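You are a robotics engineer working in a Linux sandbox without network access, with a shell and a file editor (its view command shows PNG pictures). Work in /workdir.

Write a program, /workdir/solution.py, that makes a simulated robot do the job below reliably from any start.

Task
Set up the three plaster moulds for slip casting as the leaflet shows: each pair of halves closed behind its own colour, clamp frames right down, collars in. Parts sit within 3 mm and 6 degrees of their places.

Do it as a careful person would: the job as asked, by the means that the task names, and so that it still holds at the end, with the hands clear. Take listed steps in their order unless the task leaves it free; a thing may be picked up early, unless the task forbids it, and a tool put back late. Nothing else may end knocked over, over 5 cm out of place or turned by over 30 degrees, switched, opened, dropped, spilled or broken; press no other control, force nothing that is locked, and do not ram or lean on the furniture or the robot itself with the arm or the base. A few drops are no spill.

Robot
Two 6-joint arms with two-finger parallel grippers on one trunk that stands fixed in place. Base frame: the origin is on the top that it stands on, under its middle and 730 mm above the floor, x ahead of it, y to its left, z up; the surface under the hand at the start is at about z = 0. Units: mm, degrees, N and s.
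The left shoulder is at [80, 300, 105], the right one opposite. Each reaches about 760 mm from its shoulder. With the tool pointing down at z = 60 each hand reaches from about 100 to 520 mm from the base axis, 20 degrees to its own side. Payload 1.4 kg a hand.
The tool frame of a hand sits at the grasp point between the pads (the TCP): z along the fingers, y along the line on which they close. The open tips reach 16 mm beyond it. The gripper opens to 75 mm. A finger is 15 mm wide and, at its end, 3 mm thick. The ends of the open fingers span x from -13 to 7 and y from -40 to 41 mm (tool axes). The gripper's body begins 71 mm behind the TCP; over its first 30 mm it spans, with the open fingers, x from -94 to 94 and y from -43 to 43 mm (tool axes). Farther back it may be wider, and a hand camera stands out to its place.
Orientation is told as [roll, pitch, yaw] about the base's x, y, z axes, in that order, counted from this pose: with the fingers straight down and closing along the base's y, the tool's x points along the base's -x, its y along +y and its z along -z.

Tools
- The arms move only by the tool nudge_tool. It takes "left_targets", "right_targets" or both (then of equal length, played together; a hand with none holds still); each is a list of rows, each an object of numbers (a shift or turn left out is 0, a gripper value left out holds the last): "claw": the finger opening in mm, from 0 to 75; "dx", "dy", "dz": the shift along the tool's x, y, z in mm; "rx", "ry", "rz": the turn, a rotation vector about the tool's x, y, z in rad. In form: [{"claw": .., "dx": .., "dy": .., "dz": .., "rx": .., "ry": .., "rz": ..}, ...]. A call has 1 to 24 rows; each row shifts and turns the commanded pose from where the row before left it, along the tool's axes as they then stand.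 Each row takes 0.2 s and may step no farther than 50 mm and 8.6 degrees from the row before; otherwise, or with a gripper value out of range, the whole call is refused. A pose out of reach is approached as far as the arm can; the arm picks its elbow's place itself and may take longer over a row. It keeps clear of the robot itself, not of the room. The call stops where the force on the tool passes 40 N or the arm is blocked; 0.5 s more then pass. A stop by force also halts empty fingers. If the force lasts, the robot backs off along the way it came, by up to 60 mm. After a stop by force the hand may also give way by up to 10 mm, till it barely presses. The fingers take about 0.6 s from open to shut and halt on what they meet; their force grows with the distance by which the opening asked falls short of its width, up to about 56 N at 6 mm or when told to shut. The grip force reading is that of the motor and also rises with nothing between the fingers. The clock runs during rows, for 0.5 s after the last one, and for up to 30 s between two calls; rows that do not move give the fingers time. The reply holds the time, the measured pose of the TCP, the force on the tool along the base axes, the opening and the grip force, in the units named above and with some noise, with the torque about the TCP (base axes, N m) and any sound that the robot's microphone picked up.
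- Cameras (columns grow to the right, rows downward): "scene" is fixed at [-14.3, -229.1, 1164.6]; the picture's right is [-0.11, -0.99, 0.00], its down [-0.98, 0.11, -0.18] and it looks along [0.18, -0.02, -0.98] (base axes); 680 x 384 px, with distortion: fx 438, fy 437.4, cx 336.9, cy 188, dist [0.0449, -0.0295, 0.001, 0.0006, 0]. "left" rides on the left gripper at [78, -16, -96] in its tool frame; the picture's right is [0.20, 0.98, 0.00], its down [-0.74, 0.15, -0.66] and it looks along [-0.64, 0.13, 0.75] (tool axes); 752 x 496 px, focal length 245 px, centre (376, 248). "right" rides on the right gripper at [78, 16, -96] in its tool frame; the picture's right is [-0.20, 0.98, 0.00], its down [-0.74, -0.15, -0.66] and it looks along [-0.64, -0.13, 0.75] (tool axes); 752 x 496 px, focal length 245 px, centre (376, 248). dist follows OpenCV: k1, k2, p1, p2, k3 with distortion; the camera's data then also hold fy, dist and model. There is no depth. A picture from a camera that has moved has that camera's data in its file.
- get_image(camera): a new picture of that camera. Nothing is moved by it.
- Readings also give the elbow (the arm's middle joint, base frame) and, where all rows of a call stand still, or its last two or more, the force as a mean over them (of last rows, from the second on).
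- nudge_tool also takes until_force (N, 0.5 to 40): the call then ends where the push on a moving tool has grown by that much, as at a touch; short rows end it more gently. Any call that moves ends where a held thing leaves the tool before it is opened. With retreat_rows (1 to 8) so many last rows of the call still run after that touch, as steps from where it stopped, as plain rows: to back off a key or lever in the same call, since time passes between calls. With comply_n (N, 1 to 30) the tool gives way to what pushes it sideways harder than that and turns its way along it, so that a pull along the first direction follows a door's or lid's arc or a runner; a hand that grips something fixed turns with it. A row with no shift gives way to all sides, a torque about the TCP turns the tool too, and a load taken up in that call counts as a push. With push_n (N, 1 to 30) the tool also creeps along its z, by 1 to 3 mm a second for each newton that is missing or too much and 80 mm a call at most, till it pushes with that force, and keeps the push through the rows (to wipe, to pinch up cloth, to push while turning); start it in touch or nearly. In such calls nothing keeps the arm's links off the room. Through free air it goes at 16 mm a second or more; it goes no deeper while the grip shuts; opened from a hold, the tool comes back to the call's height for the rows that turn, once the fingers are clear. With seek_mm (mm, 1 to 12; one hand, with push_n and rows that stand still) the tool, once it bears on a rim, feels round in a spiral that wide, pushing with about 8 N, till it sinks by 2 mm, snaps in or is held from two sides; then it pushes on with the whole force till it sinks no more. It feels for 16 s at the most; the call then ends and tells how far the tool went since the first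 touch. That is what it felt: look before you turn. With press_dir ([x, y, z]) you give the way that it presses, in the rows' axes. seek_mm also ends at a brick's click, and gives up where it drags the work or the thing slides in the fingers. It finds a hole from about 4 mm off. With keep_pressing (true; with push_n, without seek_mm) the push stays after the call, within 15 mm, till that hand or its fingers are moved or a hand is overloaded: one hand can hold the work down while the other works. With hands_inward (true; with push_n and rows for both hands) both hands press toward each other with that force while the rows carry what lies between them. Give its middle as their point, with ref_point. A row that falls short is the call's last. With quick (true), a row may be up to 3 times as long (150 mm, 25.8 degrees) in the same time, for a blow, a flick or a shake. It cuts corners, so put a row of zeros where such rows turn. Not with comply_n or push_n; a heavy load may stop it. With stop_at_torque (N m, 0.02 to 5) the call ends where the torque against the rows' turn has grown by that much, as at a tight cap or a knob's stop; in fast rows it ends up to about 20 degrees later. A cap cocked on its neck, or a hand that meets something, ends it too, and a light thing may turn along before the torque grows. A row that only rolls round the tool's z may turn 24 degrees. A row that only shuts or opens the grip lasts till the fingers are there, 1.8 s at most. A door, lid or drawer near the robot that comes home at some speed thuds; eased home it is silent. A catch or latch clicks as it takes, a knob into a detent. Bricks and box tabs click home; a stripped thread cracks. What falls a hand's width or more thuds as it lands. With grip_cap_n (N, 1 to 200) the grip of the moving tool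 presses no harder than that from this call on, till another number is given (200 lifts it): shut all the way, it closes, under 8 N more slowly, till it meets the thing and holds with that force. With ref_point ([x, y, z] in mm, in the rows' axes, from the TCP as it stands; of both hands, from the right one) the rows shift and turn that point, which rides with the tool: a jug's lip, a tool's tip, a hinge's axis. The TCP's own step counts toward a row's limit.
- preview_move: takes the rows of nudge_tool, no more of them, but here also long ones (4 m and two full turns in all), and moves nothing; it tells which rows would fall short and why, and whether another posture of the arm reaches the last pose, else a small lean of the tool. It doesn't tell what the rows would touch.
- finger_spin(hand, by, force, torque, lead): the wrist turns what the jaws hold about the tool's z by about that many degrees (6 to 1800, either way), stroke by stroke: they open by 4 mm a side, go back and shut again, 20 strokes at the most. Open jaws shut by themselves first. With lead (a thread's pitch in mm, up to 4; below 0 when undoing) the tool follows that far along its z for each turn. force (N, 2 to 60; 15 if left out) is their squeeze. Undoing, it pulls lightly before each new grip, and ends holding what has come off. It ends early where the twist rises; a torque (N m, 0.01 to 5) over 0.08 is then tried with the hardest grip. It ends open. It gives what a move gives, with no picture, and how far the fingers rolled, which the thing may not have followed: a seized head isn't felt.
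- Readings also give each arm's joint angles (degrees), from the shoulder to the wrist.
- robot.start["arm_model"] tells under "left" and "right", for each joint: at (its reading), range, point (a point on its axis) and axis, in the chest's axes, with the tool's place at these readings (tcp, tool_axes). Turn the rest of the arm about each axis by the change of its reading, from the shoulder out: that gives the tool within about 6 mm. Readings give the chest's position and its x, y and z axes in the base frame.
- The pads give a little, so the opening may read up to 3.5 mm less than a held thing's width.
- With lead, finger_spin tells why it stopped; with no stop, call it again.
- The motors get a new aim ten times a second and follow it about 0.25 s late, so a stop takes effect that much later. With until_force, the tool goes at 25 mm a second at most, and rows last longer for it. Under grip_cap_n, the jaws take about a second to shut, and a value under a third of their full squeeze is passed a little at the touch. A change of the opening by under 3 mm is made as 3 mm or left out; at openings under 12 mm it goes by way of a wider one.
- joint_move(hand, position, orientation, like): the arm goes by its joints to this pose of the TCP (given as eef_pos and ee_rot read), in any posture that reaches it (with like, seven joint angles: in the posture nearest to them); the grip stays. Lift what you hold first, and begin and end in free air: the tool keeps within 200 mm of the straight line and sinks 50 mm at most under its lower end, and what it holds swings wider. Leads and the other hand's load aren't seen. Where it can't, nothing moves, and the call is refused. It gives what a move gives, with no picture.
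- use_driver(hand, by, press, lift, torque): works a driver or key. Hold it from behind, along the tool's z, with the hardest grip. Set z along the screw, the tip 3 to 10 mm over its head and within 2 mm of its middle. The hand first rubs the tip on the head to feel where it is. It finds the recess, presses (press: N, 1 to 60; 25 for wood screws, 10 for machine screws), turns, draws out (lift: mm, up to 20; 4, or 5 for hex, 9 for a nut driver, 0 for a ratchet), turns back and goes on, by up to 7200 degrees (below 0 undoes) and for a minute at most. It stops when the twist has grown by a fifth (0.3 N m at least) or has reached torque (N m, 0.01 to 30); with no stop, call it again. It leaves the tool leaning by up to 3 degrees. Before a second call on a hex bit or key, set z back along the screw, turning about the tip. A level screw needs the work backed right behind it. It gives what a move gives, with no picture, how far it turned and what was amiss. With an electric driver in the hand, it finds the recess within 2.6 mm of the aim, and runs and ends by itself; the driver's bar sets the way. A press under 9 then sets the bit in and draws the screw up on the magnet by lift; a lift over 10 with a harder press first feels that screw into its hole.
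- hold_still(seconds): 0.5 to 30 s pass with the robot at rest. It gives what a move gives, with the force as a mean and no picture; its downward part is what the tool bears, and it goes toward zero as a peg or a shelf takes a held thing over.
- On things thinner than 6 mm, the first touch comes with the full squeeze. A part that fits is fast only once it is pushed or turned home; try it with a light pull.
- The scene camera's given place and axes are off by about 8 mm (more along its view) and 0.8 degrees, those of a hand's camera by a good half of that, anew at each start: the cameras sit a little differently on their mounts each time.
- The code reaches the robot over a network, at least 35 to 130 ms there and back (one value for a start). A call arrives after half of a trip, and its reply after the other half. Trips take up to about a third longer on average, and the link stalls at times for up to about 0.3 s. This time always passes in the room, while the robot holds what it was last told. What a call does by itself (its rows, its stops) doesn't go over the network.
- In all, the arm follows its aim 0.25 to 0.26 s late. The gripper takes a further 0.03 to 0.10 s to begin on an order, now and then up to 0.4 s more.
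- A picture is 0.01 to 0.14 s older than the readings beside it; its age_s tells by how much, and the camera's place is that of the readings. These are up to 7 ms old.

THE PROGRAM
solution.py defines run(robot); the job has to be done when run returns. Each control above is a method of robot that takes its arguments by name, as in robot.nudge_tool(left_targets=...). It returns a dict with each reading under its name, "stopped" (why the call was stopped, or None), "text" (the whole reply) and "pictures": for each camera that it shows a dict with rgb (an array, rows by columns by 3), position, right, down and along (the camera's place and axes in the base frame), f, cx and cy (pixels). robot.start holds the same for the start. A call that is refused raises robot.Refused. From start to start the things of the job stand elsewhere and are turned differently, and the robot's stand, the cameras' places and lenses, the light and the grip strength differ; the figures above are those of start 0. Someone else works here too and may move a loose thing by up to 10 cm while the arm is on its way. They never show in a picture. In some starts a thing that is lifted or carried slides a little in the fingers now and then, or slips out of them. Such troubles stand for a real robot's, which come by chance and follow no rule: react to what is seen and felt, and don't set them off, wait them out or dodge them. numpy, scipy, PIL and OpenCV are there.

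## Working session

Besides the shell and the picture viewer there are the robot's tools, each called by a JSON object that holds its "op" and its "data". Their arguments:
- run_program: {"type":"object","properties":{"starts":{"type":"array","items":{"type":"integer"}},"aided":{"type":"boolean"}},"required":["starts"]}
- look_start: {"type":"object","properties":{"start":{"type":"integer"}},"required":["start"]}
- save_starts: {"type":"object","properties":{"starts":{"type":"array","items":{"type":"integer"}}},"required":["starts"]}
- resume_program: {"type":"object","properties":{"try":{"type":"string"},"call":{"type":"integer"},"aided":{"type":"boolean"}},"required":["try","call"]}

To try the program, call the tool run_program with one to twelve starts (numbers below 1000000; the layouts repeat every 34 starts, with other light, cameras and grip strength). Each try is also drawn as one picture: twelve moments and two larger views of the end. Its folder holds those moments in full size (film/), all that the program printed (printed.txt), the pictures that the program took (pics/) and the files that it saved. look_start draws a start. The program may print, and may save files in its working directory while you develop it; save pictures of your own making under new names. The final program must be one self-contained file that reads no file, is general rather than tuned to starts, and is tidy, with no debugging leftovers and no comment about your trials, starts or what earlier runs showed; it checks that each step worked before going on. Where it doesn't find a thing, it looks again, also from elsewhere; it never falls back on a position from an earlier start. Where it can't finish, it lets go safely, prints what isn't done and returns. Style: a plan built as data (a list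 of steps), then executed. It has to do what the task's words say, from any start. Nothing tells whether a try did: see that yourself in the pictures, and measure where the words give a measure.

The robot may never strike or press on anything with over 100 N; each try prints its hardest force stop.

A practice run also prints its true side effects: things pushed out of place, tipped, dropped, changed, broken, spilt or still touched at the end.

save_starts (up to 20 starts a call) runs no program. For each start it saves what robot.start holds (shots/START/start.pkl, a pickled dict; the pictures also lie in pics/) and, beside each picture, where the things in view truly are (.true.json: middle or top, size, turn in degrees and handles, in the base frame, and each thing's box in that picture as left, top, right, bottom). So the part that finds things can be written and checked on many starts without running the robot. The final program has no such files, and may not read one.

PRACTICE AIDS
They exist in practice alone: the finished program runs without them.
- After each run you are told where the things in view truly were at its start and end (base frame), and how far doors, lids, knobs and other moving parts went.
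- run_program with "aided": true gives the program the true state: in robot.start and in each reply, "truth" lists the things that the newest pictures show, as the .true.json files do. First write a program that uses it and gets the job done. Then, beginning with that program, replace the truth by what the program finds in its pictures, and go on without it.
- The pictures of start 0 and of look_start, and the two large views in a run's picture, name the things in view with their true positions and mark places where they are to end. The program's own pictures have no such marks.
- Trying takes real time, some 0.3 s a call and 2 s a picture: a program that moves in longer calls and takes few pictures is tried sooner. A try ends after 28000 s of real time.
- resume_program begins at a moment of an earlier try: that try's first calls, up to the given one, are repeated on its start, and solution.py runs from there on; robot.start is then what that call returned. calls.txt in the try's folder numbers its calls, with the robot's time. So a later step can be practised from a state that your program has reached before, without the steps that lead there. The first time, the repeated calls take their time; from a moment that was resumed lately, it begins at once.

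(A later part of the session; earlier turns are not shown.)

View /workdir/v/a.png

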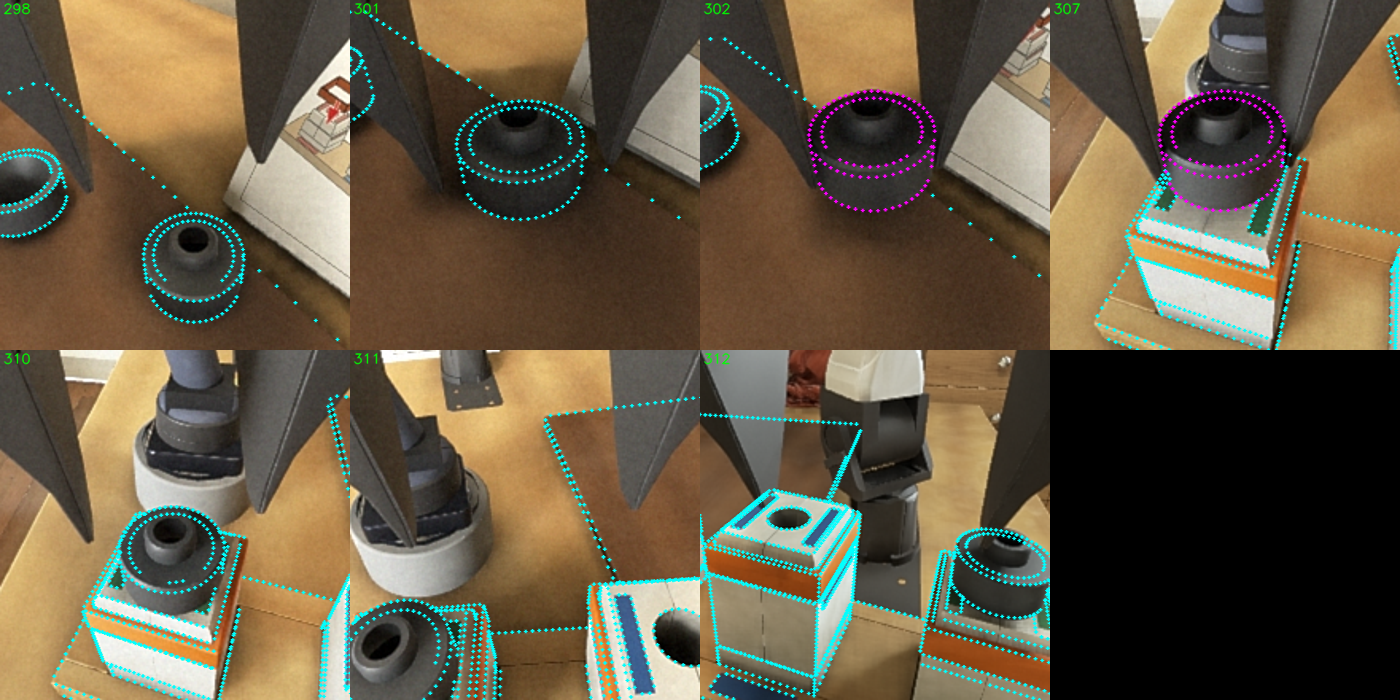

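```bash
cd /workdir && cat src/f_find.py
```

```text
# ---------------------------------------------------------------- finding things

CELL = 4.0
CORNER, EXTENT = np.array([-80.0, -840.0]), np.array([200, 420])
GRID = CORNER + CELL * np.moveaxis(np.indices(EXTENT), 0, -1)


def robot_solids(linkage, q):
    """Solids around an arm's links."""
    points = linkage.chain(q)[0]
    knots = np.vstack([np.linspace(a, b, 4, endpoint=False) for a, b in zip(points, points[1:])] + [points[-1]])
    ball = drum([(22, -38), (42, -14), (42, 14), (22, 38)], 8)
    return [np.vstack([a + ball, b + ball]) for a, b in zip(knots, knots[1:])]


def base_solids(linkage):
    return [linkage.base + drum([(46, 0), (46, 130)]), linkage.base + box((-38, 38), (-102, 102), (0, 5))]


MAST = [drum([(22, z)]) - X * (z - 100) / 4.5 for z in range(100, 500, 50)]
TRUNK = [drum([(52, 0), (52, 40), (36, 115)])] + [np.vstack(pair) for pair in zip(MAST, MAST[1:])]


# Tests on a pixel's tints and on its brightness.
COLOURS = {
    "white": lambda a, b, light: (abs(a - b / 2 - 0.14) < 0.09) & (abs(b - light / 880) < 0.15) & (light > 55),
    "dark": lambda a, b, light: (abs(a - b / 2 - 0.13) < 0.08) & (abs(b - 0.29) < 0.12) & (light < 150),
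    "orange": lambda a, b, light: (a < light / 1200 - 0.22) & (b < -0.22) & (a > b - 0.2),
    "red": lambda a, b, light: (a < -0.15) & (a < b - 0.17) & (b > -0.3),
    "green": lambda a, b, light: (a > 0.22) & (a - b / 1.5 > 0.2 + light / 1500) & (b < 0.3),
    "blue": lambda a, b, light: (a > 0.2) & (b > 0.42),
    "brown": lambda a, b, light: (abs(a - b / 2) < 0.05) & (abs(b) < 0.15),
    "wood": lambda a, b, light: (abs(a - b / 2 - 0.18) < 0.13) & (b < light / 900 - 0.13) & (b > -0.35)}


class View(Picture):
    """A hand camera's picture, with the state that the robot was in."""

    def __init__(self, arm, data, others=()):
        super().__init__(data)
        self.hand, self.linkage, self.mount, self.q, self.lash = arm.hand, arm.linkage, arm.mount, arm.q, arm.lash
        self.gains, self.free = arm.gains, ~self.painted(gripper_solids(arm.opening), inv(self.mount), 3)
        for other in others:
            back = inv(self.camera)
            self.free &= ~self.painted(robot_solids(other.linkage, other.q), back, 4)
            self.free &= ~self.painted(gripper_solids(other.opening), back @ other.linkage.tool(other.q), 12)
        self.unexplained = self.free.copy()

    def palette(self):
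        """For each pixel, one bit for each of the COLOURS."""
        tints = self.tints(self.gains)
        return np.packbits([test(*tints) for test in COLOURS.values()], 0, "little")[0]

    def coloured(self, colour):
        return self.palette & (1 << list(COLOURS).index(colour)) > 0

    def draped(self):
        """Where the red cloth shows; no red mark is that broad."""
        red = cv2.morphologyEx(self.coloured("red").astype(np.uint8), cv2.MORPH_CLOSE, disc(3))
        return cv2.dilate(cv2.erode(red, disc(9)), disc(14)) > 0

    def spread_over(self, image, plane):
        """The image as it lies on a plane, over the grid in that plane's axes."""
        back = inv(self.camera) @ plane
        cells = np.column_stack([back[:3, 1] * CELL, back[:3, 0] * CELL, apply(back, [*CORNER, 0])])
        lens = np.array([[self.f, 0, self.middle[0]], [0, self.f, self.middle[1]], [0, 0, 1]])
        warped = cv2.warpPerspective(image.astype(np.uint8), lens @ cells, tuple(EXTENT[::-1].tolist()),
                                     flags=cv2.INTER_NEAREST | cv2.WARP_INVERSE_MAP)
        return warped * (GRID @ back[2, :2] + back[2, 3] > 20)

    def likeness(self, shape, fit, hiders=()):
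        """How well edges and colours speak for a fit; about 1 for a plain view of the right thing."""
        open_ = self.free & ~self.draped if shape.colour == "white" else self.free.copy()
        for other, seen in hiders:
            if norm(apply(seen, other.centre)) < norm(apply(fit.seen, shape.centre)):
                open_ &= ~self.painted(other.corners, seen)
        body, score = self.painted(shape.corners, fit.seen) & open_, 0.0
        for colour, corners, face in shape.patches:
            if (fit.seen[:3, :3] @ face) @ unit(apply(fit.seen, corners[0])) < -0.15:
                mark = self.painted([corners], fit.seen) & open_
                score += 16 * ((mark & self.coloured(colour)).sum() - 0.35 * mark.sum())
                body &= ~self.painted([corners], fit.seen, 1)
        score += (body & self.coloured(shape.colour)).sum() - 0.3 * body.sum()
        if shape.colour == "white":
            score -= 10 * sum((body & self.coloured(colour)).sum() for colour in POCKETS)
        size = 42 if shape.colour == "white" else shape.radius
        area = (apply(fit.seen, shape.centre)[2] / self.f) ** 2 / (3 * size ** 2)
        return score * area + (fit.support - 0.5) * fit.length * shape.spacing / (4 * size)


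def votes(views, image, height, frame=np.eye(4)):
    """Over the grid: the share of the views, the near ones first, in which the image is set; and their weight."""
    plane, total, weight = frame @ pose(height * Z), 0, 0
    for view in views:
        nearness = 1 / (1 + (((GRID - (inv(plane) @ view.camera)[:2, 3]) ** 2).sum(2) / 280 ** 2) ** 2)
        total = total + nearness * view.spread_over(image(view) & view.unexplained, plane)
        weight = weight + nearness * view.spread_over(view.unexplained, plane)
    return (total / (weight + 0.15)).astype(np.float32), weight


def find_board(views):
    """A first guess of the board's pose."""
    share = votes(views, lambda v: v.coloured("brown"), BOARD)[0] - votes(views, lambda v: v.coloured("wood"), BOARD)[0]
    size = np.ptp(BOARD_SHAPE.outline[:, :2], axis=0) / CELL
    sums = cv2.blur(share, tuple(size[::-1].astype(int).tolist()), borderType=cv2.BORDER_CONSTANT)
    return pose([*GRID.reshape(-1, 2)[sums.argmax()], 0])


def fit_board(view, seen, doubt):
    """Lays the board over the brown in a picture, then onto its edges."""
    rows, columns = np.nonzero(view.free[::9, ::9] & (view.coloured("brown") | view.coloured("wood"))[::9, ::9])
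    rays = view.rays(9.0 * np.column_stack([columns, rows]))
    signs = np.where(view.coloured("brown")[9 * rows, 9 * columns], 0.8, -0.15)      # the bed may hide a part of it
    chance, stiffness, half = np.random.default_rng(0), np.linalg.inv(doubt), BOARD_SHAPE.outline.max(0)[:2]

    def worth(step):
        back = inv(stepped(seen, step))
        ways = rays @ back[:3, :3].T
        hits = back[:2, 3] + ways[:, :2] * (back[2, 3] - BOARD) / np.maximum(-ways[:, 2:], 1e-6)
        return signs @ np.clip(0.5 + (half - np.abs(hits)).min(1) / 8, 0, 1) - step @ stiffness @ step / 2

    middle, scatter = np.zeros(6), doubt
    for _ in range(7):
        best = np.array(sorted(chance.multivariate_normal(middle, scatter, 120), key=worth)[-15:])
        middle, scatter = best.mean(0), 0.8 * np.cov(best.T) + 0.2 * scatter
    return fit_shape(view, BOARD_SHAPE, stepped(seen, middle), (seen, stiffness / 2), reaches=(6, 4, 3, 2, 2))


def in_front(view, shape, place, things):
    """Those of the things that may hide a part of the shape, with their poses in the camera."""
    back = inv(view.camera)
    aim = apply(back @ place, shape.centre)
    hiders = []
    for thing in things:
        other = apply(back, thing.centre)
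        gap = norm(other - aim * np.clip(other @ aim / (aim @ aim), 0, 1))
        if thing.shape is not BOARD_SHAPE and not thing.absent and gap < shape.radius + thing.shape.radius:
            hiders.append((thing.shape, back @ thing.pose))
    return hiders


def resting(shape, up, yaw, anchor=None):
    """The pose of a shape that rests on the plane z = 0, one of its axes up and its anchor over the origin."""
    turn = rot(Z * yaw) @ aligning(up, Z)
    middle = turn @ (shape.centre if anchor is None else anchor)
    return pose([-middle[0], -middle[1], -(shape.outline @ turn[2]).min()], turn)


def on_board(board, points):
    """How far inside the board's outline the points lie."""
    return (BOARD_SHAPE.outline.max(0)[:2] - np.abs(apply(inv(board), points)[..., :2])).min(-1)


def inward(board, spot):
    """The direction in which the board lies from its edge nearest to a spot."""
    return unit([on_board(board, spot + way) - on_board(board, spot) for way in (X, Y, Z)])


def grounds(board, spot):
    """The planes that a thing may rest on at a spot: the board, the table, or the slope across the board's edge."""
    depth = on_board(board, spot)
    planes = [pose([*spot[:2], BOARD * (depth > -10)])]
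    if -40 < depth < 10:
        planes.append(pose([*spot[:2], min(BOARD, BOARD + 0.2 * depth)], rot(np.cross(inward(board, spot), Z) * 0.2)))
    return planes


def perches(things, spot, lift):
    """The planes, about so high, on which a fallen thing may lie on top of other things or lean against them."""
    near = [apply(t.pose, shape_points(t.shape)) for t in things if t.shape in PARTS and not t.absent]
    points = np.vstack([[(*spot[:2], 0)], *near])
    if points[np.linalg.norm(points[:, :2] - spot[:2], axis=1) < 45, 2].max() < max(14, lift):
        return []
    level = pose([*spot[:2], BOARD + max(6, lift)])
    return [level] + [level @ pose(turn=rot(turns(2, yaw * DEG) @ X * 0.4)) for yaw in range(0, 360, 60)]


def clearest(views, spot, radius):
    """The views in the order of how well they show a place."""
    def worth(view):
        there = apply(inv(view.camera), spot + drum([(radius, -10), (radius, 20)], 8))
        return (view.shows(view.pixels(there)) & (there[:, 2] > 20)).mean() ** 3 / max(180, norm(there.mean(0))) \
            * (norm(there.mean(0)) < 520)
    return sorted((view for view in views if worth(view) > 1 / 1400), key=worth, reverse=True)


@dataclass(eq=False)
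class Guess:
    shape: Shape
    pose: np.ndarray
    doubt: np.ndarray
    ground: float = 0.0       # the height of what it is taken to lie on
    scores: list = field(default_factory=list)

    def weigh(self, view, things):
        """Fits the guess to one more view."""
        seen, axes = inv(view.camera) @ self.pose, in_axes(view.camera)
        own, hiders = axes @ self.doubt @ axes.T, in_front(view, self.shape, self.pose, things)
        blur = spread(2 + norm(seen[:3, 3]) / 100, 1.5)
        fit = track(view, self.shape, seen, own + blur, hiders)
        self.scores.append(view.likeness(self.shape, fit, hiders))
        if fit.support > 0.5:
            gain = own @ np.linalg.inv(np.eye(6) + fit.info @ (own + blur))
            self.pose = stepped(self.pose, axes.T @ gain @ (fit.pull - fit.info @ offset(fit.seen, seen)))
            self.doubt = axes.T @ (own - gain @ fit.info @ own) @ axes

    @property
    def score(self):
        lowest = apply(self.pose, self.shape.outline)[:, 2].min()
        misfit = max(0, -4.5 - lowest, lowest - 4.5 - max(BOARD, 1.3 * self.ground))
        return sum(self.scores) / (len(self.scores) + 0.5) - misfit / 20

    def overlaps(self, things):
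        """Whether it would cut into one of the things; frames and collars may sit on a pair."""
        inner = apply(self.pose, self.shape.centre + 0.6 * (self.shape.outline - self.shape.centre))
        exempt = [BOARD_SHAPE, *(PAIR_SHAPES.values() if self.shape.colour != "white" else ())]
        return any((apply(inv(t.pose), inner) @ planes[:, :3].T + planes[:, 3]).max(1).min() < -3
                   for t in things if not t.absent and t.shape not in exempt for planes in t.shape.planes)


def find_leaflet(views, board):
    """The pose of the leaflet, which leans somewhere along the board's far edge; its foot stands out from the table."""
    edge = board @ pose(178 * X)
    white = votes(views, lambda v: v.coloured("white"), 0, edge @ pose(turn=LEANING))[0]
    white = cv2.morphologyEx(white, cv2.MORPH_CLOSE, np.ones((11, 1), np.uint8))[np.abs(GRID[:, 0, 0] - 36) < 22]
    sums = np.convolve(white.mean(0), np.ones(int(np.ptp(LEAFLET_SHAPE.outline[:, 1]) / CELL)), "same")
    guess = Guess(LEAFLET_SHAPE, edge @ pose(GRID[0, sums.argmax(), 1] * Y), spread((12, 10, 2), (0.3, 0.7, 1)))
    log("leaflet first", GRID[0, sums.argmax(), 1])  #DEV
    for view in clearest(views, apply(guess.pose, LEAFLET_SHAPE.centre), 60)[:8]:
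        guess.weigh(view, [])
    return guess.pose


def identify(everything, spot, planes, ways, things):
    """The likeliest things at a spot. Each way (a shape, its axis that is up, its point at the spot) is tried."""
    views, tried = clearest(everything, spot, 35), []
    large = ways[0][0] is BED_SHAPE
    doubt = spread((7, 7, 5), 3 if large else 6)
    for view in views[:2]:
        back, near, starts = inv(view.camera), in_front(view, FOOT_SHAPE, pose(spot), things), []
        reach = 4 + 26 * view.f / max(100, apply(back, spot)[2])
        for (shape, up, anchor), ground in itertools.product(ways, planes[:1] if large else planes):
            span = 360 / len(shape.twins) if abs(up[2]) > 0.99 else 360
            tries = [view.slide(shape, back @ ground @ resting(shape, up, yaw * DEG, anchor), reach, near)
                     for yaw in np.arange(0, span, 4 if large else 12)]
            scores = np.array([score for score, _ in tries])
            peaks = np.flatnonzero((scores >= np.roll(scores, 1)) & (scores >= np.roll(scores, -1)))
            for rank, i in enumerate(peaks[np.argsort(-scores[peaks])][:3]):
                head_start = 0.1 * (rank == 0 and abs(up[2]) > 0.99)
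                starts.append((scores[i] + head_start, Guess(shape, view.camera @ tries[i][1], doubt, ground[2, 3])))
        for _, guess in sorted(starts, key=lambda start: -start[0])[:16]:
            guess.weigh(view, things)
            tried.append(guess)
    for count in (8, 3):
        tried = sorted((g for g in tried if not g.overlaps(things)), key=lambda g: -g.score)[:count]
        if tried:
            views = clearest(everything, apply(tried[0].pose, tried[0].shape.centre), 35)[:5]
        for guess in tried:
            guess.scores, guess.doubt = [], doubt / 2
            for view in views:
                guess.weigh(view, things)
    return sorted(tried, key=lambda g: -g.score)


# What gives a thing away: a colour at a height, the size of its blot, the least share of the views, and the shapes.
CLUES = [("green", 24, 7, 0.1, [BED_SHAPE]), ("blue", 24, 7, 0.1, [BED_SHAPE]),
         *((colour, HEIGHTS[colour] + 6, 7, 0.07, [shape]) for colour, shape in HALF_SHAPES.items()),
         ("white", 24, 12, 0.25, [FOOT_SHAPE, *HALF_SHAPES.values()]),
         ("orange", 17, 20, 0.08, [FRAME_SHAPE]), ("dark", 22, 11, 0.25, [COLLAR_SHAPE])]
WANTED = {BED_SHAPE: 1, FOOT_SHAPE: 3, FRAME_SHAPE: 3, COLLAR_SHAPE: 3, **dict.fromkeys(HALF_SHAPES.values(), 2)}
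PARTS = [*WANTED, *PAIR_SHAPES.values()]
SURE, POSSIBLE = 0.55, 0.4
LIFTS = (0, 22, 45, 75)           # how high over the board a fallen thing is looked for


def ways_to_lie(shapes, colour, fallen):
    """What a blot of colour may be: a mark on an upright thing, or the thing itself in any of its resting poses."""
    ways = []
    for shape in shapes:
        marks = [(shape, Z, corners.mean(0)) for name, corners, _ in shape.patches if name == colour]
        ways += marks[:1] or [(shape, up, None) for up in shape.ups + shape.tumbles * fallen]
    return ways


class Sight:
    """Takes pictures, finds things in them and keeps the world up to date."""

    def __init__(self, robot, world):
        self.robot, self.world = robot, world
        self.board = self.leaflet = None
        self.cloth = np.zeros(EXTENT, np.float32)
        self.fixtures = TRUNK + [solid for arm in world.arms for solid in base_solids(arm.linkage)]

    def snap(self, arm):
        reply = self.robot.get_image(camera=arm.hand)
        view = View(arm, reply["pictures"][arm.hand], [other for other in self.world.arms if other is not arm])
        view.camera = self.world.camera(view)
        note_view(view, reply)  #DEV
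        return view

    def settle(self, views):
        """Finds the board and the leaflet, and by the board the errors of the arms."""
        world = self.world
        self.board = world.add(BOARD_SHAPE, find_board(views), spread((25, 25, 0.1), (0.05, 0.05, 2)))
        for view in views:
            world.advance(view)
            seen, _, doubt = world.sight(view, self.board)
            fit = fit_board(view, seen, doubt)
            if fit.support > 0.5 and fit.length > 20:
                world.observe(view, self.board, fit)
        for view in views:
            self.follow(view)
        self.leaflet = world.add(LEAFLET_SHAPE, find_leaflet(views, self.board.pose), spread(1, 0.1))

    def follow(self, view, first=(), hiders=()):
        """Fits the known things to a view; gives the fits of those that should show in it."""
        world, fits = self.world, {}
        world.advance(view)
        view.camera = world.camera(view)
        ranges = {thing: norm(thing.centre - view.camera[:3, 3]) for thing in world.things}
        for thing in sorted(world.things, key=lambda t: (t not in first, t.shape.radius < 100, ranges[t])):
            if thing.absent or thing is self.leaflet or ranges[thing] > 380 + thing.shape.radius:
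                continue
            seen, _, doubt = world.sight(view, thing)
            near = [*in_front(view, thing.shape, thing.pose, set(world.things) - {thing}), *hiders]
            if view.edges(thing.shape, seen, near)[3].sum() < 25:
                continue
            fits[thing] = fit = track(view, thing.shape, seen, doubt, near)
            if len(thing.shape.parts) > 1 and fit.lopsided:
                thing.misses += 1
            elif fit.support > 0.6:
                world.observe(view, thing, fit)
                view.camera, thing.misses = world.camera(view), 0
            elif fit.support < 0.35 and fit.length * thing.shape.spacing > 4 * thing.shape.radius:
                thing.misses += 1
        log_view(view, fits, hiders)  #DEV
        return fits

    def sway(self, bed):
        """How a bed that juts out over the board's edge may rock on it, as a doubt of its pose."""
        pockets = apply(bed.pose, [(x, 0, 0) for x in POCKETS.values()])
        depths = on_board(self.board.pose, pockets)
        way = inward(self.board.pose, pockets[depths.argmin()])
        pivot = pockets[depths.argmin()] - way * depths.min()
        step = lever(bed.pose[:3, 3] - pivot) @ np.r_[0, 0, 0, np.cross(way, Z)] * 1.5 * DEG
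        return np.outer(step, step) * (depths.min() < 12 and depths.max() > -60)

    def seeds(self, views, colour, height, size, least):
        """Spots where the views agree on a colour that no known thing accounts for, the clearest first."""
        share = cv2.GaussianBlur(votes(views, lambda v: v.coloured(colour), height)[0], (0, 0), size / CELL)
        peaks = (share == cv2.dilate(share, np.ones((11, 11), np.uint8))) & (share > least)
        spots = np.column_stack([GRID[peaks], np.full(peaks.sum(), height)])[np.argsort(-share[peaks])]
        behind = apply(inv(self.leaflet.pose), spots)
        return spots[(spots[:, 0] > -45) & (spots[:, 0] < 640) & (on_board(self.board.pose, spots) > -260)
                     & ((behind[:, 0] < -5) | (np.abs(behind[:, 1]) > 235))]

    def account(self, views, things):
        """Masks what is known already; of the bed only its marks, since something may lie on it."""
        solids = [apply(thing.pose, corners) for thing in things if thing is not self.board and not thing.absent
                  for corners in ([patch[1] for patch in thing.shape.patches] if thing.shape is BED_SHAPE
                                  else thing.shape.corners)]
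        for view in views:
            view.unexplained = view.free & ~view.painted(self.fixtures + solids, inv(view.camera), 3)

    def unmoved(self, views):
        """Guesses that the lost things still are where they were."""
        for thing in (thing for thing in self.world.things if thing.lost):
            guess = Guess(thing.shape, thing.pose, spread(3, 2), apply(thing.pose, thing.shape.outline)[:, 2].min())
            for view in clearest(views, thing.centre, 35)[:5]:
                guess.weigh(view, self.world.things)
            if len(guess.scores) > 1 and not guess.overlaps(self.world.things):
                yield guess

    def discover(self, views, wanted, fallen, thorough):
        """Guesses for the things that are wanted (a count for each shape), the surest first."""
        found = [g for g in self.unmoved(views) if g.score > (1.3 * SURE if g.shape.colour == "white" else SURE)]
        for lift, (colour, height, size, least, shapes) in itertools.product([None, *LIFTS * thorough], CLUES):
            shapes, tried = [shape for shape in shapes if wanted.get(shape)], []
            for _ in range(2 if lift is not None else 24 if len(shapes) > 1 else 9):
                if all(sum(g.shape is shape and g.score > SURE for g in found) >= wanted[shape] for shape in shapes):
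                    break
                things = [Thing(g.shape, g.pose, None) for g in found if g.score > SURE or not fallen]
                things = self.world.things + things
                self.account(views, things)
                spots = ((spot, grounds(self.board.pose, spot) if lift is None else perches(things, spot, lift))
                         for spot in self.seeds(views, colour, height + (lift or 0), size, least)
                         if all(norm(spot - other) > 20 for other in tried))
                spot, planes = next(((spot, planes) for spot, planes in spots if planes), (None, None))
                if spot is None:
                    break
                guesses = identify(views, spot, planes, ways_to_lie(shapes, colour, fallen), things)
                best = [guess for guess in guesses[:1] if guess.score > (SURE if colour in POCKETS else POSSIBLE)]
                found += best
                if fallen or not best:
                    tried.append(spot)
        return sorted(found, key=lambda g: -g.score)

    def missing(self):
        counts = {shape: count - sum(t.shape.parts.count(shape) for t in self.world.things if not t.lost)
                  for shape, count in WANTED.items()}
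        return {shape: count for shape, count in counts.items() if count}

    def seat(self, shape, place):
        """The pose and its doubt; a thing that lies level on the board or on the table is set down on it."""
        up = shape.up(place)
        level = pose(place[:3, 3], aligning(place[:3, :3] @ up, Z) @ place[:3, :3])
        corners = apply(level, shape.outline)
        lowest = corners[:, 2].min()
        depths = on_board(self.board.pose, corners[corners[:, 2] < lowest + 1])
        if angle(place[:3, :3] @ up, Z) * shape.radius < 4.5 + 2 * (shape is COLLAR_SHAPE) and (
                depths.mean() > 6 or depths.max() < -3):
            ground = BOARD * (depths.mean() > 0)
            if abs(lowest - ground) < 8:
                return shifted(level, (ground - lowest) * Z), spread((6, 6, 0.4), (0.3, 0.3, 3))
        return place, spread((6, 6, 5), 3)

    def take_stock(self, views, least=POSSIBLE, fallen=False, thorough=False):
        """Looks for what is missing in the views, and enters what it finds in the world."""
        world, found = self.world, []
        for guess in self.discover(views, self.missing(), fallen, thorough):
            if guess.shape in self.missing() and guess.score > least and len(guess.scores) > fallen and not (
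                    fallen and guess.overlaps(found)):
                lost = [thing for thing in world.things if thing.lost and thing.shape is guess.shape]
                found.append(min(lost, key=lambda t: norm(t.pose[:3, 3] - guess.pose[:3, 3])) if lost
                             else world.add(guess.shape, guess.pose, guess.doubt))
                world.put(found[-1], guess.pose, guess.doubt)
        for _ in range(2 if found else 0):
            for thing in found:
                world.put(thing, *self.seat(thing.shape, thing.pose))
            for view in views:
                self.follow(view)

    def clutter(self, views):
        """Over the grid, the height of the red cloth that lies about, carved from its outlines."""
        self.account(views, self.world.things)
        blots = {}
        for view in views:
            red = view.coloured("red") & view.unexplained
            warm = cv2.morphologyEx((red | view.coloured("orange") & view.unexplained).astype(np.uint8),
                                    cv2.MORPH_CLOSE, np.ones((7, 7), np.uint8))
            count, labels = cv2.connectedComponents(warm)
            blots[view] = np.zeros_like(warm)
            for label in np.flatnonzero(np.bincount(labels[red], minlength=count) > 400):
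                cv2.fillConvexPoly(blots[view], cv2.convexHull(np.argwhere((labels == label) & red)[:, ::-1]), 1)
        heights = np.zeros(EXTENT, np.float32)
        for height in range(10, 170, 10):
            share, weight = votes(views, lambda v: blots[v] > 0, height)
            heights[(share * (weight + 0.15) > 0.7 * weight) & (weight > 0.15) & (heights == height - 10)] = height
        heights = cv2.morphologyEx(heights, cv2.MORPH_OPEN, disc(3))
        count, labels = cv2.connectedComponents((heights > 0).astype(np.uint8))
        heap = (np.bincount(labels[heights > 70], minlength=count) > 60)[labels] & (heights > 0)
        inside = CELL * cv2.distanceTransform(heap.astype(np.uint8), cv2.DIST_L2, 5)
        return heap * np.minimum(heights, 30 + 2.5 * inside)
```

```bash
cd /workdir && cat src/b_shapes.py
```

```text
# ---------------------------------------------------------------- shapes

HEIGHTS = {"red": 46, "blue": 70, "green": 58}
PITCH = 105
POCKETS = {"red": -PITCH, "blue": 0, "green": PITCH}
BOARD, FLOOR, FOOT, SHOULDER, SPIGOT = 9, 12, 17.8, 22.6, 9.1
LEANING = rot(-59.3 * DEG * Y)    # of the leaflet, from lying flat


def box(x, y, z):
    return np.array(list(itertools.product(x, y, z)), float)


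def drum(levels, sides=12):
    """Corners of a round body, given as (radius, height) pairs."""
    turns = np.arange(sides) * 2 * math.pi / sides
    return np.array([(r * math.cos(t), r * math.sin(t), z) for r, z in levels for t in turns])


def hull(corners):
    """The planes (outward normal, offset) of a convex body."""
    return np.unique(np.round(ConvexHull(corners).equations, 4) + 0.0, axis=0)


class Shape:
    """A rigid thing: convex solids that hide and collide, and points along the edges that show."""

    def __init__(self, name, colour=None, sides=1, spacing=2.5):
        self.name, self.colour, self.spacing, self.parts = name, colour, spacing, [self]
        self.ups, self.tumbles = [Z], []      # the axes that may point up: as it is laid down, and after a fall
        self.twins = np.array([pose(turn=rot(Z * 2 * math.pi * i / sides)) for i in range(sides)])
        self.corners, self.planes, self.rows, self.patches, self.barrels = [], [], [], [], []

    def solid(self, corners):
        self.corners.append(np.asarray(corners, float))
        self.planes.append(hull(corners))

    def line(self, a, b, face, other, weight=1.0):
        """An edge between two faces with the given outward normals."""
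        a, b = np.asarray(a, float), np.asarray(b, float)
        count = max(2, round(norm(b - a) / self.spacing))
        for t in (np.arange(count) + 0.8) / (count + 0.6):
            self.rows.append(np.r_[a + t * (b - a), unit(b - a), unit(face), unit(other), weight])

    def loop(self, corners, face, others=None, weight=1.0):
        for i, a in enumerate(corners):
            self.line(a, corners[(i + 1) % len(corners)], face, face if others is None else others[i], weight)

    def square(self, x, y, z, face, outward=1, weight=1.0):
        """A level rectangle whose edges lead on to upright faces."""
        corners = [(x[0], y[0], z), (x[1], y[0], z), (x[1], y[1], z), (x[0], y[1], z)]
        self.loop(corners, face, [outward * n for n in (-Y, X, Y, -X)], weight)

    def arc(self, radius, z, face, wall, span=(0, 2 * math.pi), weight=1.0):
        """A level arc; its wall's normal is given as (outward, upward)."""
        count = max(4, round(radius * (span[1] - span[0]) / self.spacing))
        for t in span[0] + (np.arange(count) + 0.5) / count * (span[1] - span[0]):
            out = np.array([math.cos(t), math.sin(t), 0])
            self.rows.append(np.r_[radius * out + z * Z, np.cross(Z, out), face,
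                                   unit(wall[0] * out + wall[1] * Z), weight])

    def patch(self, colour, centre, u, v):
        """A rectangle of one colour that faces along u x v."""
        centre, u, v = (np.asarray(a, float) for a in (centre, u, v))
        face = unit(np.cross(u, v))
        corners = np.array([centre - u - v, centre + u - v, centre + u + v, centre - u + v])
        self.patches.append((colour, corners, face))
        self.loop(corners, face, weight=2.5)

    def finish(self, rounded=0.0):
        """Rounded edges show that far inside the sharp ones."""
        rows = np.array(self.rows).reshape(-1, 13)
        self.points, self.tangents, self.faces, self.others = (rows[:, i:i + 3] for i in (0, 3, 6, 9))
        self.points = self.points - rounded * unit(self.faces + self.others)
        self.weights = rows[:, 12]
        self.outline = np.vstack(self.corners)
        self.centre = (self.outline.min(0) + self.outline.max(0)) / 2
        self.radius = float(np.linalg.norm(self.outline - self.centre, axis=1).max())
        return self

    def up(self, place):
        """The axis that points up once the thing has come to rest from a pose."""
        axes = np.vstack(np.array(self.ups + self.tumbles) @ self.twins[:, :3, :3])
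        return axes[(axes @ place[2, :3]).argmax()]


def half_shape(colour):
    """Origin under the middle of the parting face; x points out of that face."""
    s = Shape(f"{colour} half", "white", 1)
    height = HEIGHTS[colour]
    step, bevel, top, neck = height - SHOULDER, height - 3.5, 23.1, 10.5
    s.solid(box((-28, 0), (-28, 28), (0, step)))
    s.solid(np.vstack([box((-25, 0), (-25, 25), (step, bevel)), box((-top, 0), (-top, top), (height,))]))
    for half, z, face, hollow in ((28, 0, -Z, 15), (28, step, Z, None), (top, height, Z, neck)):
        s.line((-half, -half, z), (-half, half, z), face, -X)
        for side in (-1, 1):
            s.line((-half, side * half, z), (0, side * half, z), face, side * Y)
            if hollow:
                s.line((0, side * hollow, z), (0, side * half, z), face, X)
    s.line((-25, -25, bevel), (-25, 25, bevel), Z, -X, weight=-1)
    for side in (-1, 1):
        s.line((-25, side * 25, bevel), (0, side * 25, bevel), Z, side * Y, weight=-1)
        for half, z in ((28, (0, step)), (25, (step, bevel))):
            s.line((-half, side * half, z[0]), (-half, side * half, z[1]), -X, side * Y)
            s.line((0, side * half, z[0]), (0, side * half, z[1]), X, side * Y)
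        s.line((0, side * neck, height - 16), (0, side * neck, height), X, -side * Y)
    s.arc(neck, height, Z, (-1, 0), (math.pi / 2, 3 * math.pi / 2))
    s.patch(colour, (-18.2, 0, height), 3.1 * X, 17.9 * Y)
    s.patch(colour, (-28, 0, step - 5.6), 3.2 * Z, 22 * Y)
    s.ups, s.tumbles = [Z, X, -X], [Y, -Y, -Z]
    return s.finish()


def pair_shape(colour):
    """Two halves, closed; it has the left one's axes."""
    s, half, mirror = Shape(f"{colour} pair", "white"), HALF_SHAPES[colour], np.diag([-1.0, -1.0, 1.0])
    for corners in half.corners:
        s.solid(np.vstack([corners, corners @ mirror]))
    for turn in (np.eye(3), mirror):
        s.rows += [np.r_[(row[:12].reshape(4, 3) @ turn).ravel(), row[12]] for row in half.rows if row[0] < 0]
        s.patches += [(colour, corners @ turn, face @ turn) for _, corners, face in half.patches]
    s.parts = [half, half]
    return s.finish()


def foot_shape():
    s = Shape("foot", "white", 4)
    s.solid(box((-28, 28), (-28, 28), (0, FOOT)))
    s.solid(drum([(15, FOOT), (13, 23)]))
    s.square((-28, 28), (-28, 28), FOOT, Z)
    s.square((-28, 28), (-28, 28), 0, -Z)
    for x, y in itertools.product((-1, 1), (-1, 1)):
        s.line((28 * x, 28 * y, 0), (28 * x, 28 * y, FOOT), x * X, y * Y)
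    s.arc(13, 23, Z, (5, 2))
    s.arc(15, FOOT, Z, (5, 2))
    s.tumbles = [X, -Z]
    return s.finish()


def frame_shape():
    s = Shape("frame", "orange", 4)
    inner = 25.75
    for side in (-1, 1):
        s.solid(box((side * inner, side * 29), (-29, 29), (0, 16)))
        s.solid(box((-29, 29), (side * inner, side * 29), (0, 16)))
    for z, face in ((0, -Z), (16, Z)):
        s.square((-29, 29), (-29, 29), z, face)
        s.square((-inner, inner), (-inner, inner), z, face, -1)
    for x, y in itertools.product((-1, 1), (-1, 1)):
        s.line((29 * x, 29 * y, 0), (29 * x, 29 * y, 16), x * X, y * Y)
    s.tumbles = [X]
    return s.finish(0.5)


def collar_shape():
    s = Shape("collar", "dark", 24)
    s.solid(drum([(21, SPIGOT), (21, 26)], 20))
    s.solid(drum([(9.5, 0), (9.5, SPIGOT)]))
    s.arc(21, 26, Z, (1, 0))
    s.arc(16.8, 26, Z, (-1, 0.6))
    s.arc(21, SPIGOT, -Z, (1, 0))
    s.arc(9.5, 0, -Z, (1, -3))
    s.barrels.append((21, SPIGOT, 26))
    s.ups, s.tumbles = [Z, unit((SPIGOT, 0, 12))], [X, -Z]
    return s.finish()


def bed_shape():
    """Origin under the middle pocket; x runs from the red pocket to the green one, the marks lie toward -y."""
    s = Shape("bed", "wood", 1, 4.0)
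    front, back = -48, 42
    s.solid(box((-160, 160), (front, back), (0, FLOOR)))
    for side, edge in ((-1, front), (1, back)):
        s.solid(box((-160, 160), (side * 29, edge), (FLOOR, 18)))
        s.solid(box((side * 29, side * (PITCH - 29)), (-29, 29), (FLOOR, 18)))
        s.solid(box((side * (PITCH + 29), side * 160), (-29, 29), (FLOOR, 18)))
    s.square((-160, 160), (front, back), 18, Z)
    s.square((-160, 160), (front, back), 0.5, -Z)
    for colour, x in POCKETS.items():
        s.square((x - 29, x + 29), (-29, 29), 18, Z, -1)
        s.square((x - 29, x + 29), (-29, 29), FLOOR, Z, -1, weight=0.3)
        s.patch(colour, (x, -38.5, 18.3), 22 * X, 5.5 * Y)
    return s.finish()


def board_shape():
    s = Shape("board", "brown", 2, 10.0)
    s.solid(box((-165, 165), (-400, 400), (0, BOARD)))
    s.square((-165, 165), (-400, 400), BOARD, Z)
    s.square((-165, 165), (-400, 400), 0, -Z)
    return s.finish()


def leaflet_shape():
    """Origin under the middle of its lower edge; it leans back along x."""
    s = Shape("leaflet", "white", 1, 10.0)
    corners = np.array([(0, -210, 0), (0, 210, 0), (309, 210, 0), (309, -210, 0)], float) @ LEANING.T
    s.solid(np.vstack([corners, corners[2:] * (1, 1, 0)]))
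    s.loop(corners, LEANING @ Z)
    return s.finish()


def finger_shape(hand, opening):
    """The fingers' edges that stand out against the scene in the hand's own camera (tool axes)."""
    s = Shape("fingers", spacing=2.0)
    s.corners.append(box((0,), (0,), (0,)))
    lines = [((7.2, 25.2, -54.5), (7.3, 7.55, -12.7)), ((7.3, 7.55, -12.7), (7.3, 2.7, 14.2)),
             ((4, 0.2, 14.8), (-5, -0.4, 14.0)), ((-5, -0.4, 14.0), (-45, 2.0, -30.7))]
    heel = [((-30, 24.9, -62.7), (7.3, 25.1, -62.6)), ((7.3, 25.1, -62.6), (7.2, 25.2, -54.8))]
    for side in (-1, 1):
        for ends in lines + (heel if (side > 0) == (hand == "right") else []):
            s.line(*((x, side * (y + opening / 2), z) for x, y, z in ends), X - Z, X - Z)
    return s.finish()


def gripper_solids(opening):
    """Convex pieces of the fingers and of the gripper's body (tool axes)."""
    sections = [(16, -6, 2.6), (-12.7, -30, 7.6), (-36, -50, 17.5), (-55, -75, 25.3), (-64, -92, 25.3),
                (-80, -92, 25.3)]
    solids = []
    for side in (-1, 1):
        for pair in zip(sections, sections[1:]):
            solids.append(np.vstack([box((back, 7.4), (side * opening / 2, side * (opening / 2 + thick)), (z,))
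                                     for z, back, thick in pair]))
    return solids + [box((-85, 8), (-46, 46), (-106, -70))]


FOOT_SHAPE, FRAME_SHAPE, COLLAR_SHAPE, BED_SHAPE = foot_shape(), frame_shape(), collar_shape(), bed_shape()
HALF_SHAPES = {colour: half_shape(colour) for colour in POCKETS}
PAIR_SHAPES = {colour: pair_shape(colour) for colour in POCKETS}
BOARD_SHAPE, LEAFLET_SHAPE = board_shape(), leaflet_shape()
```

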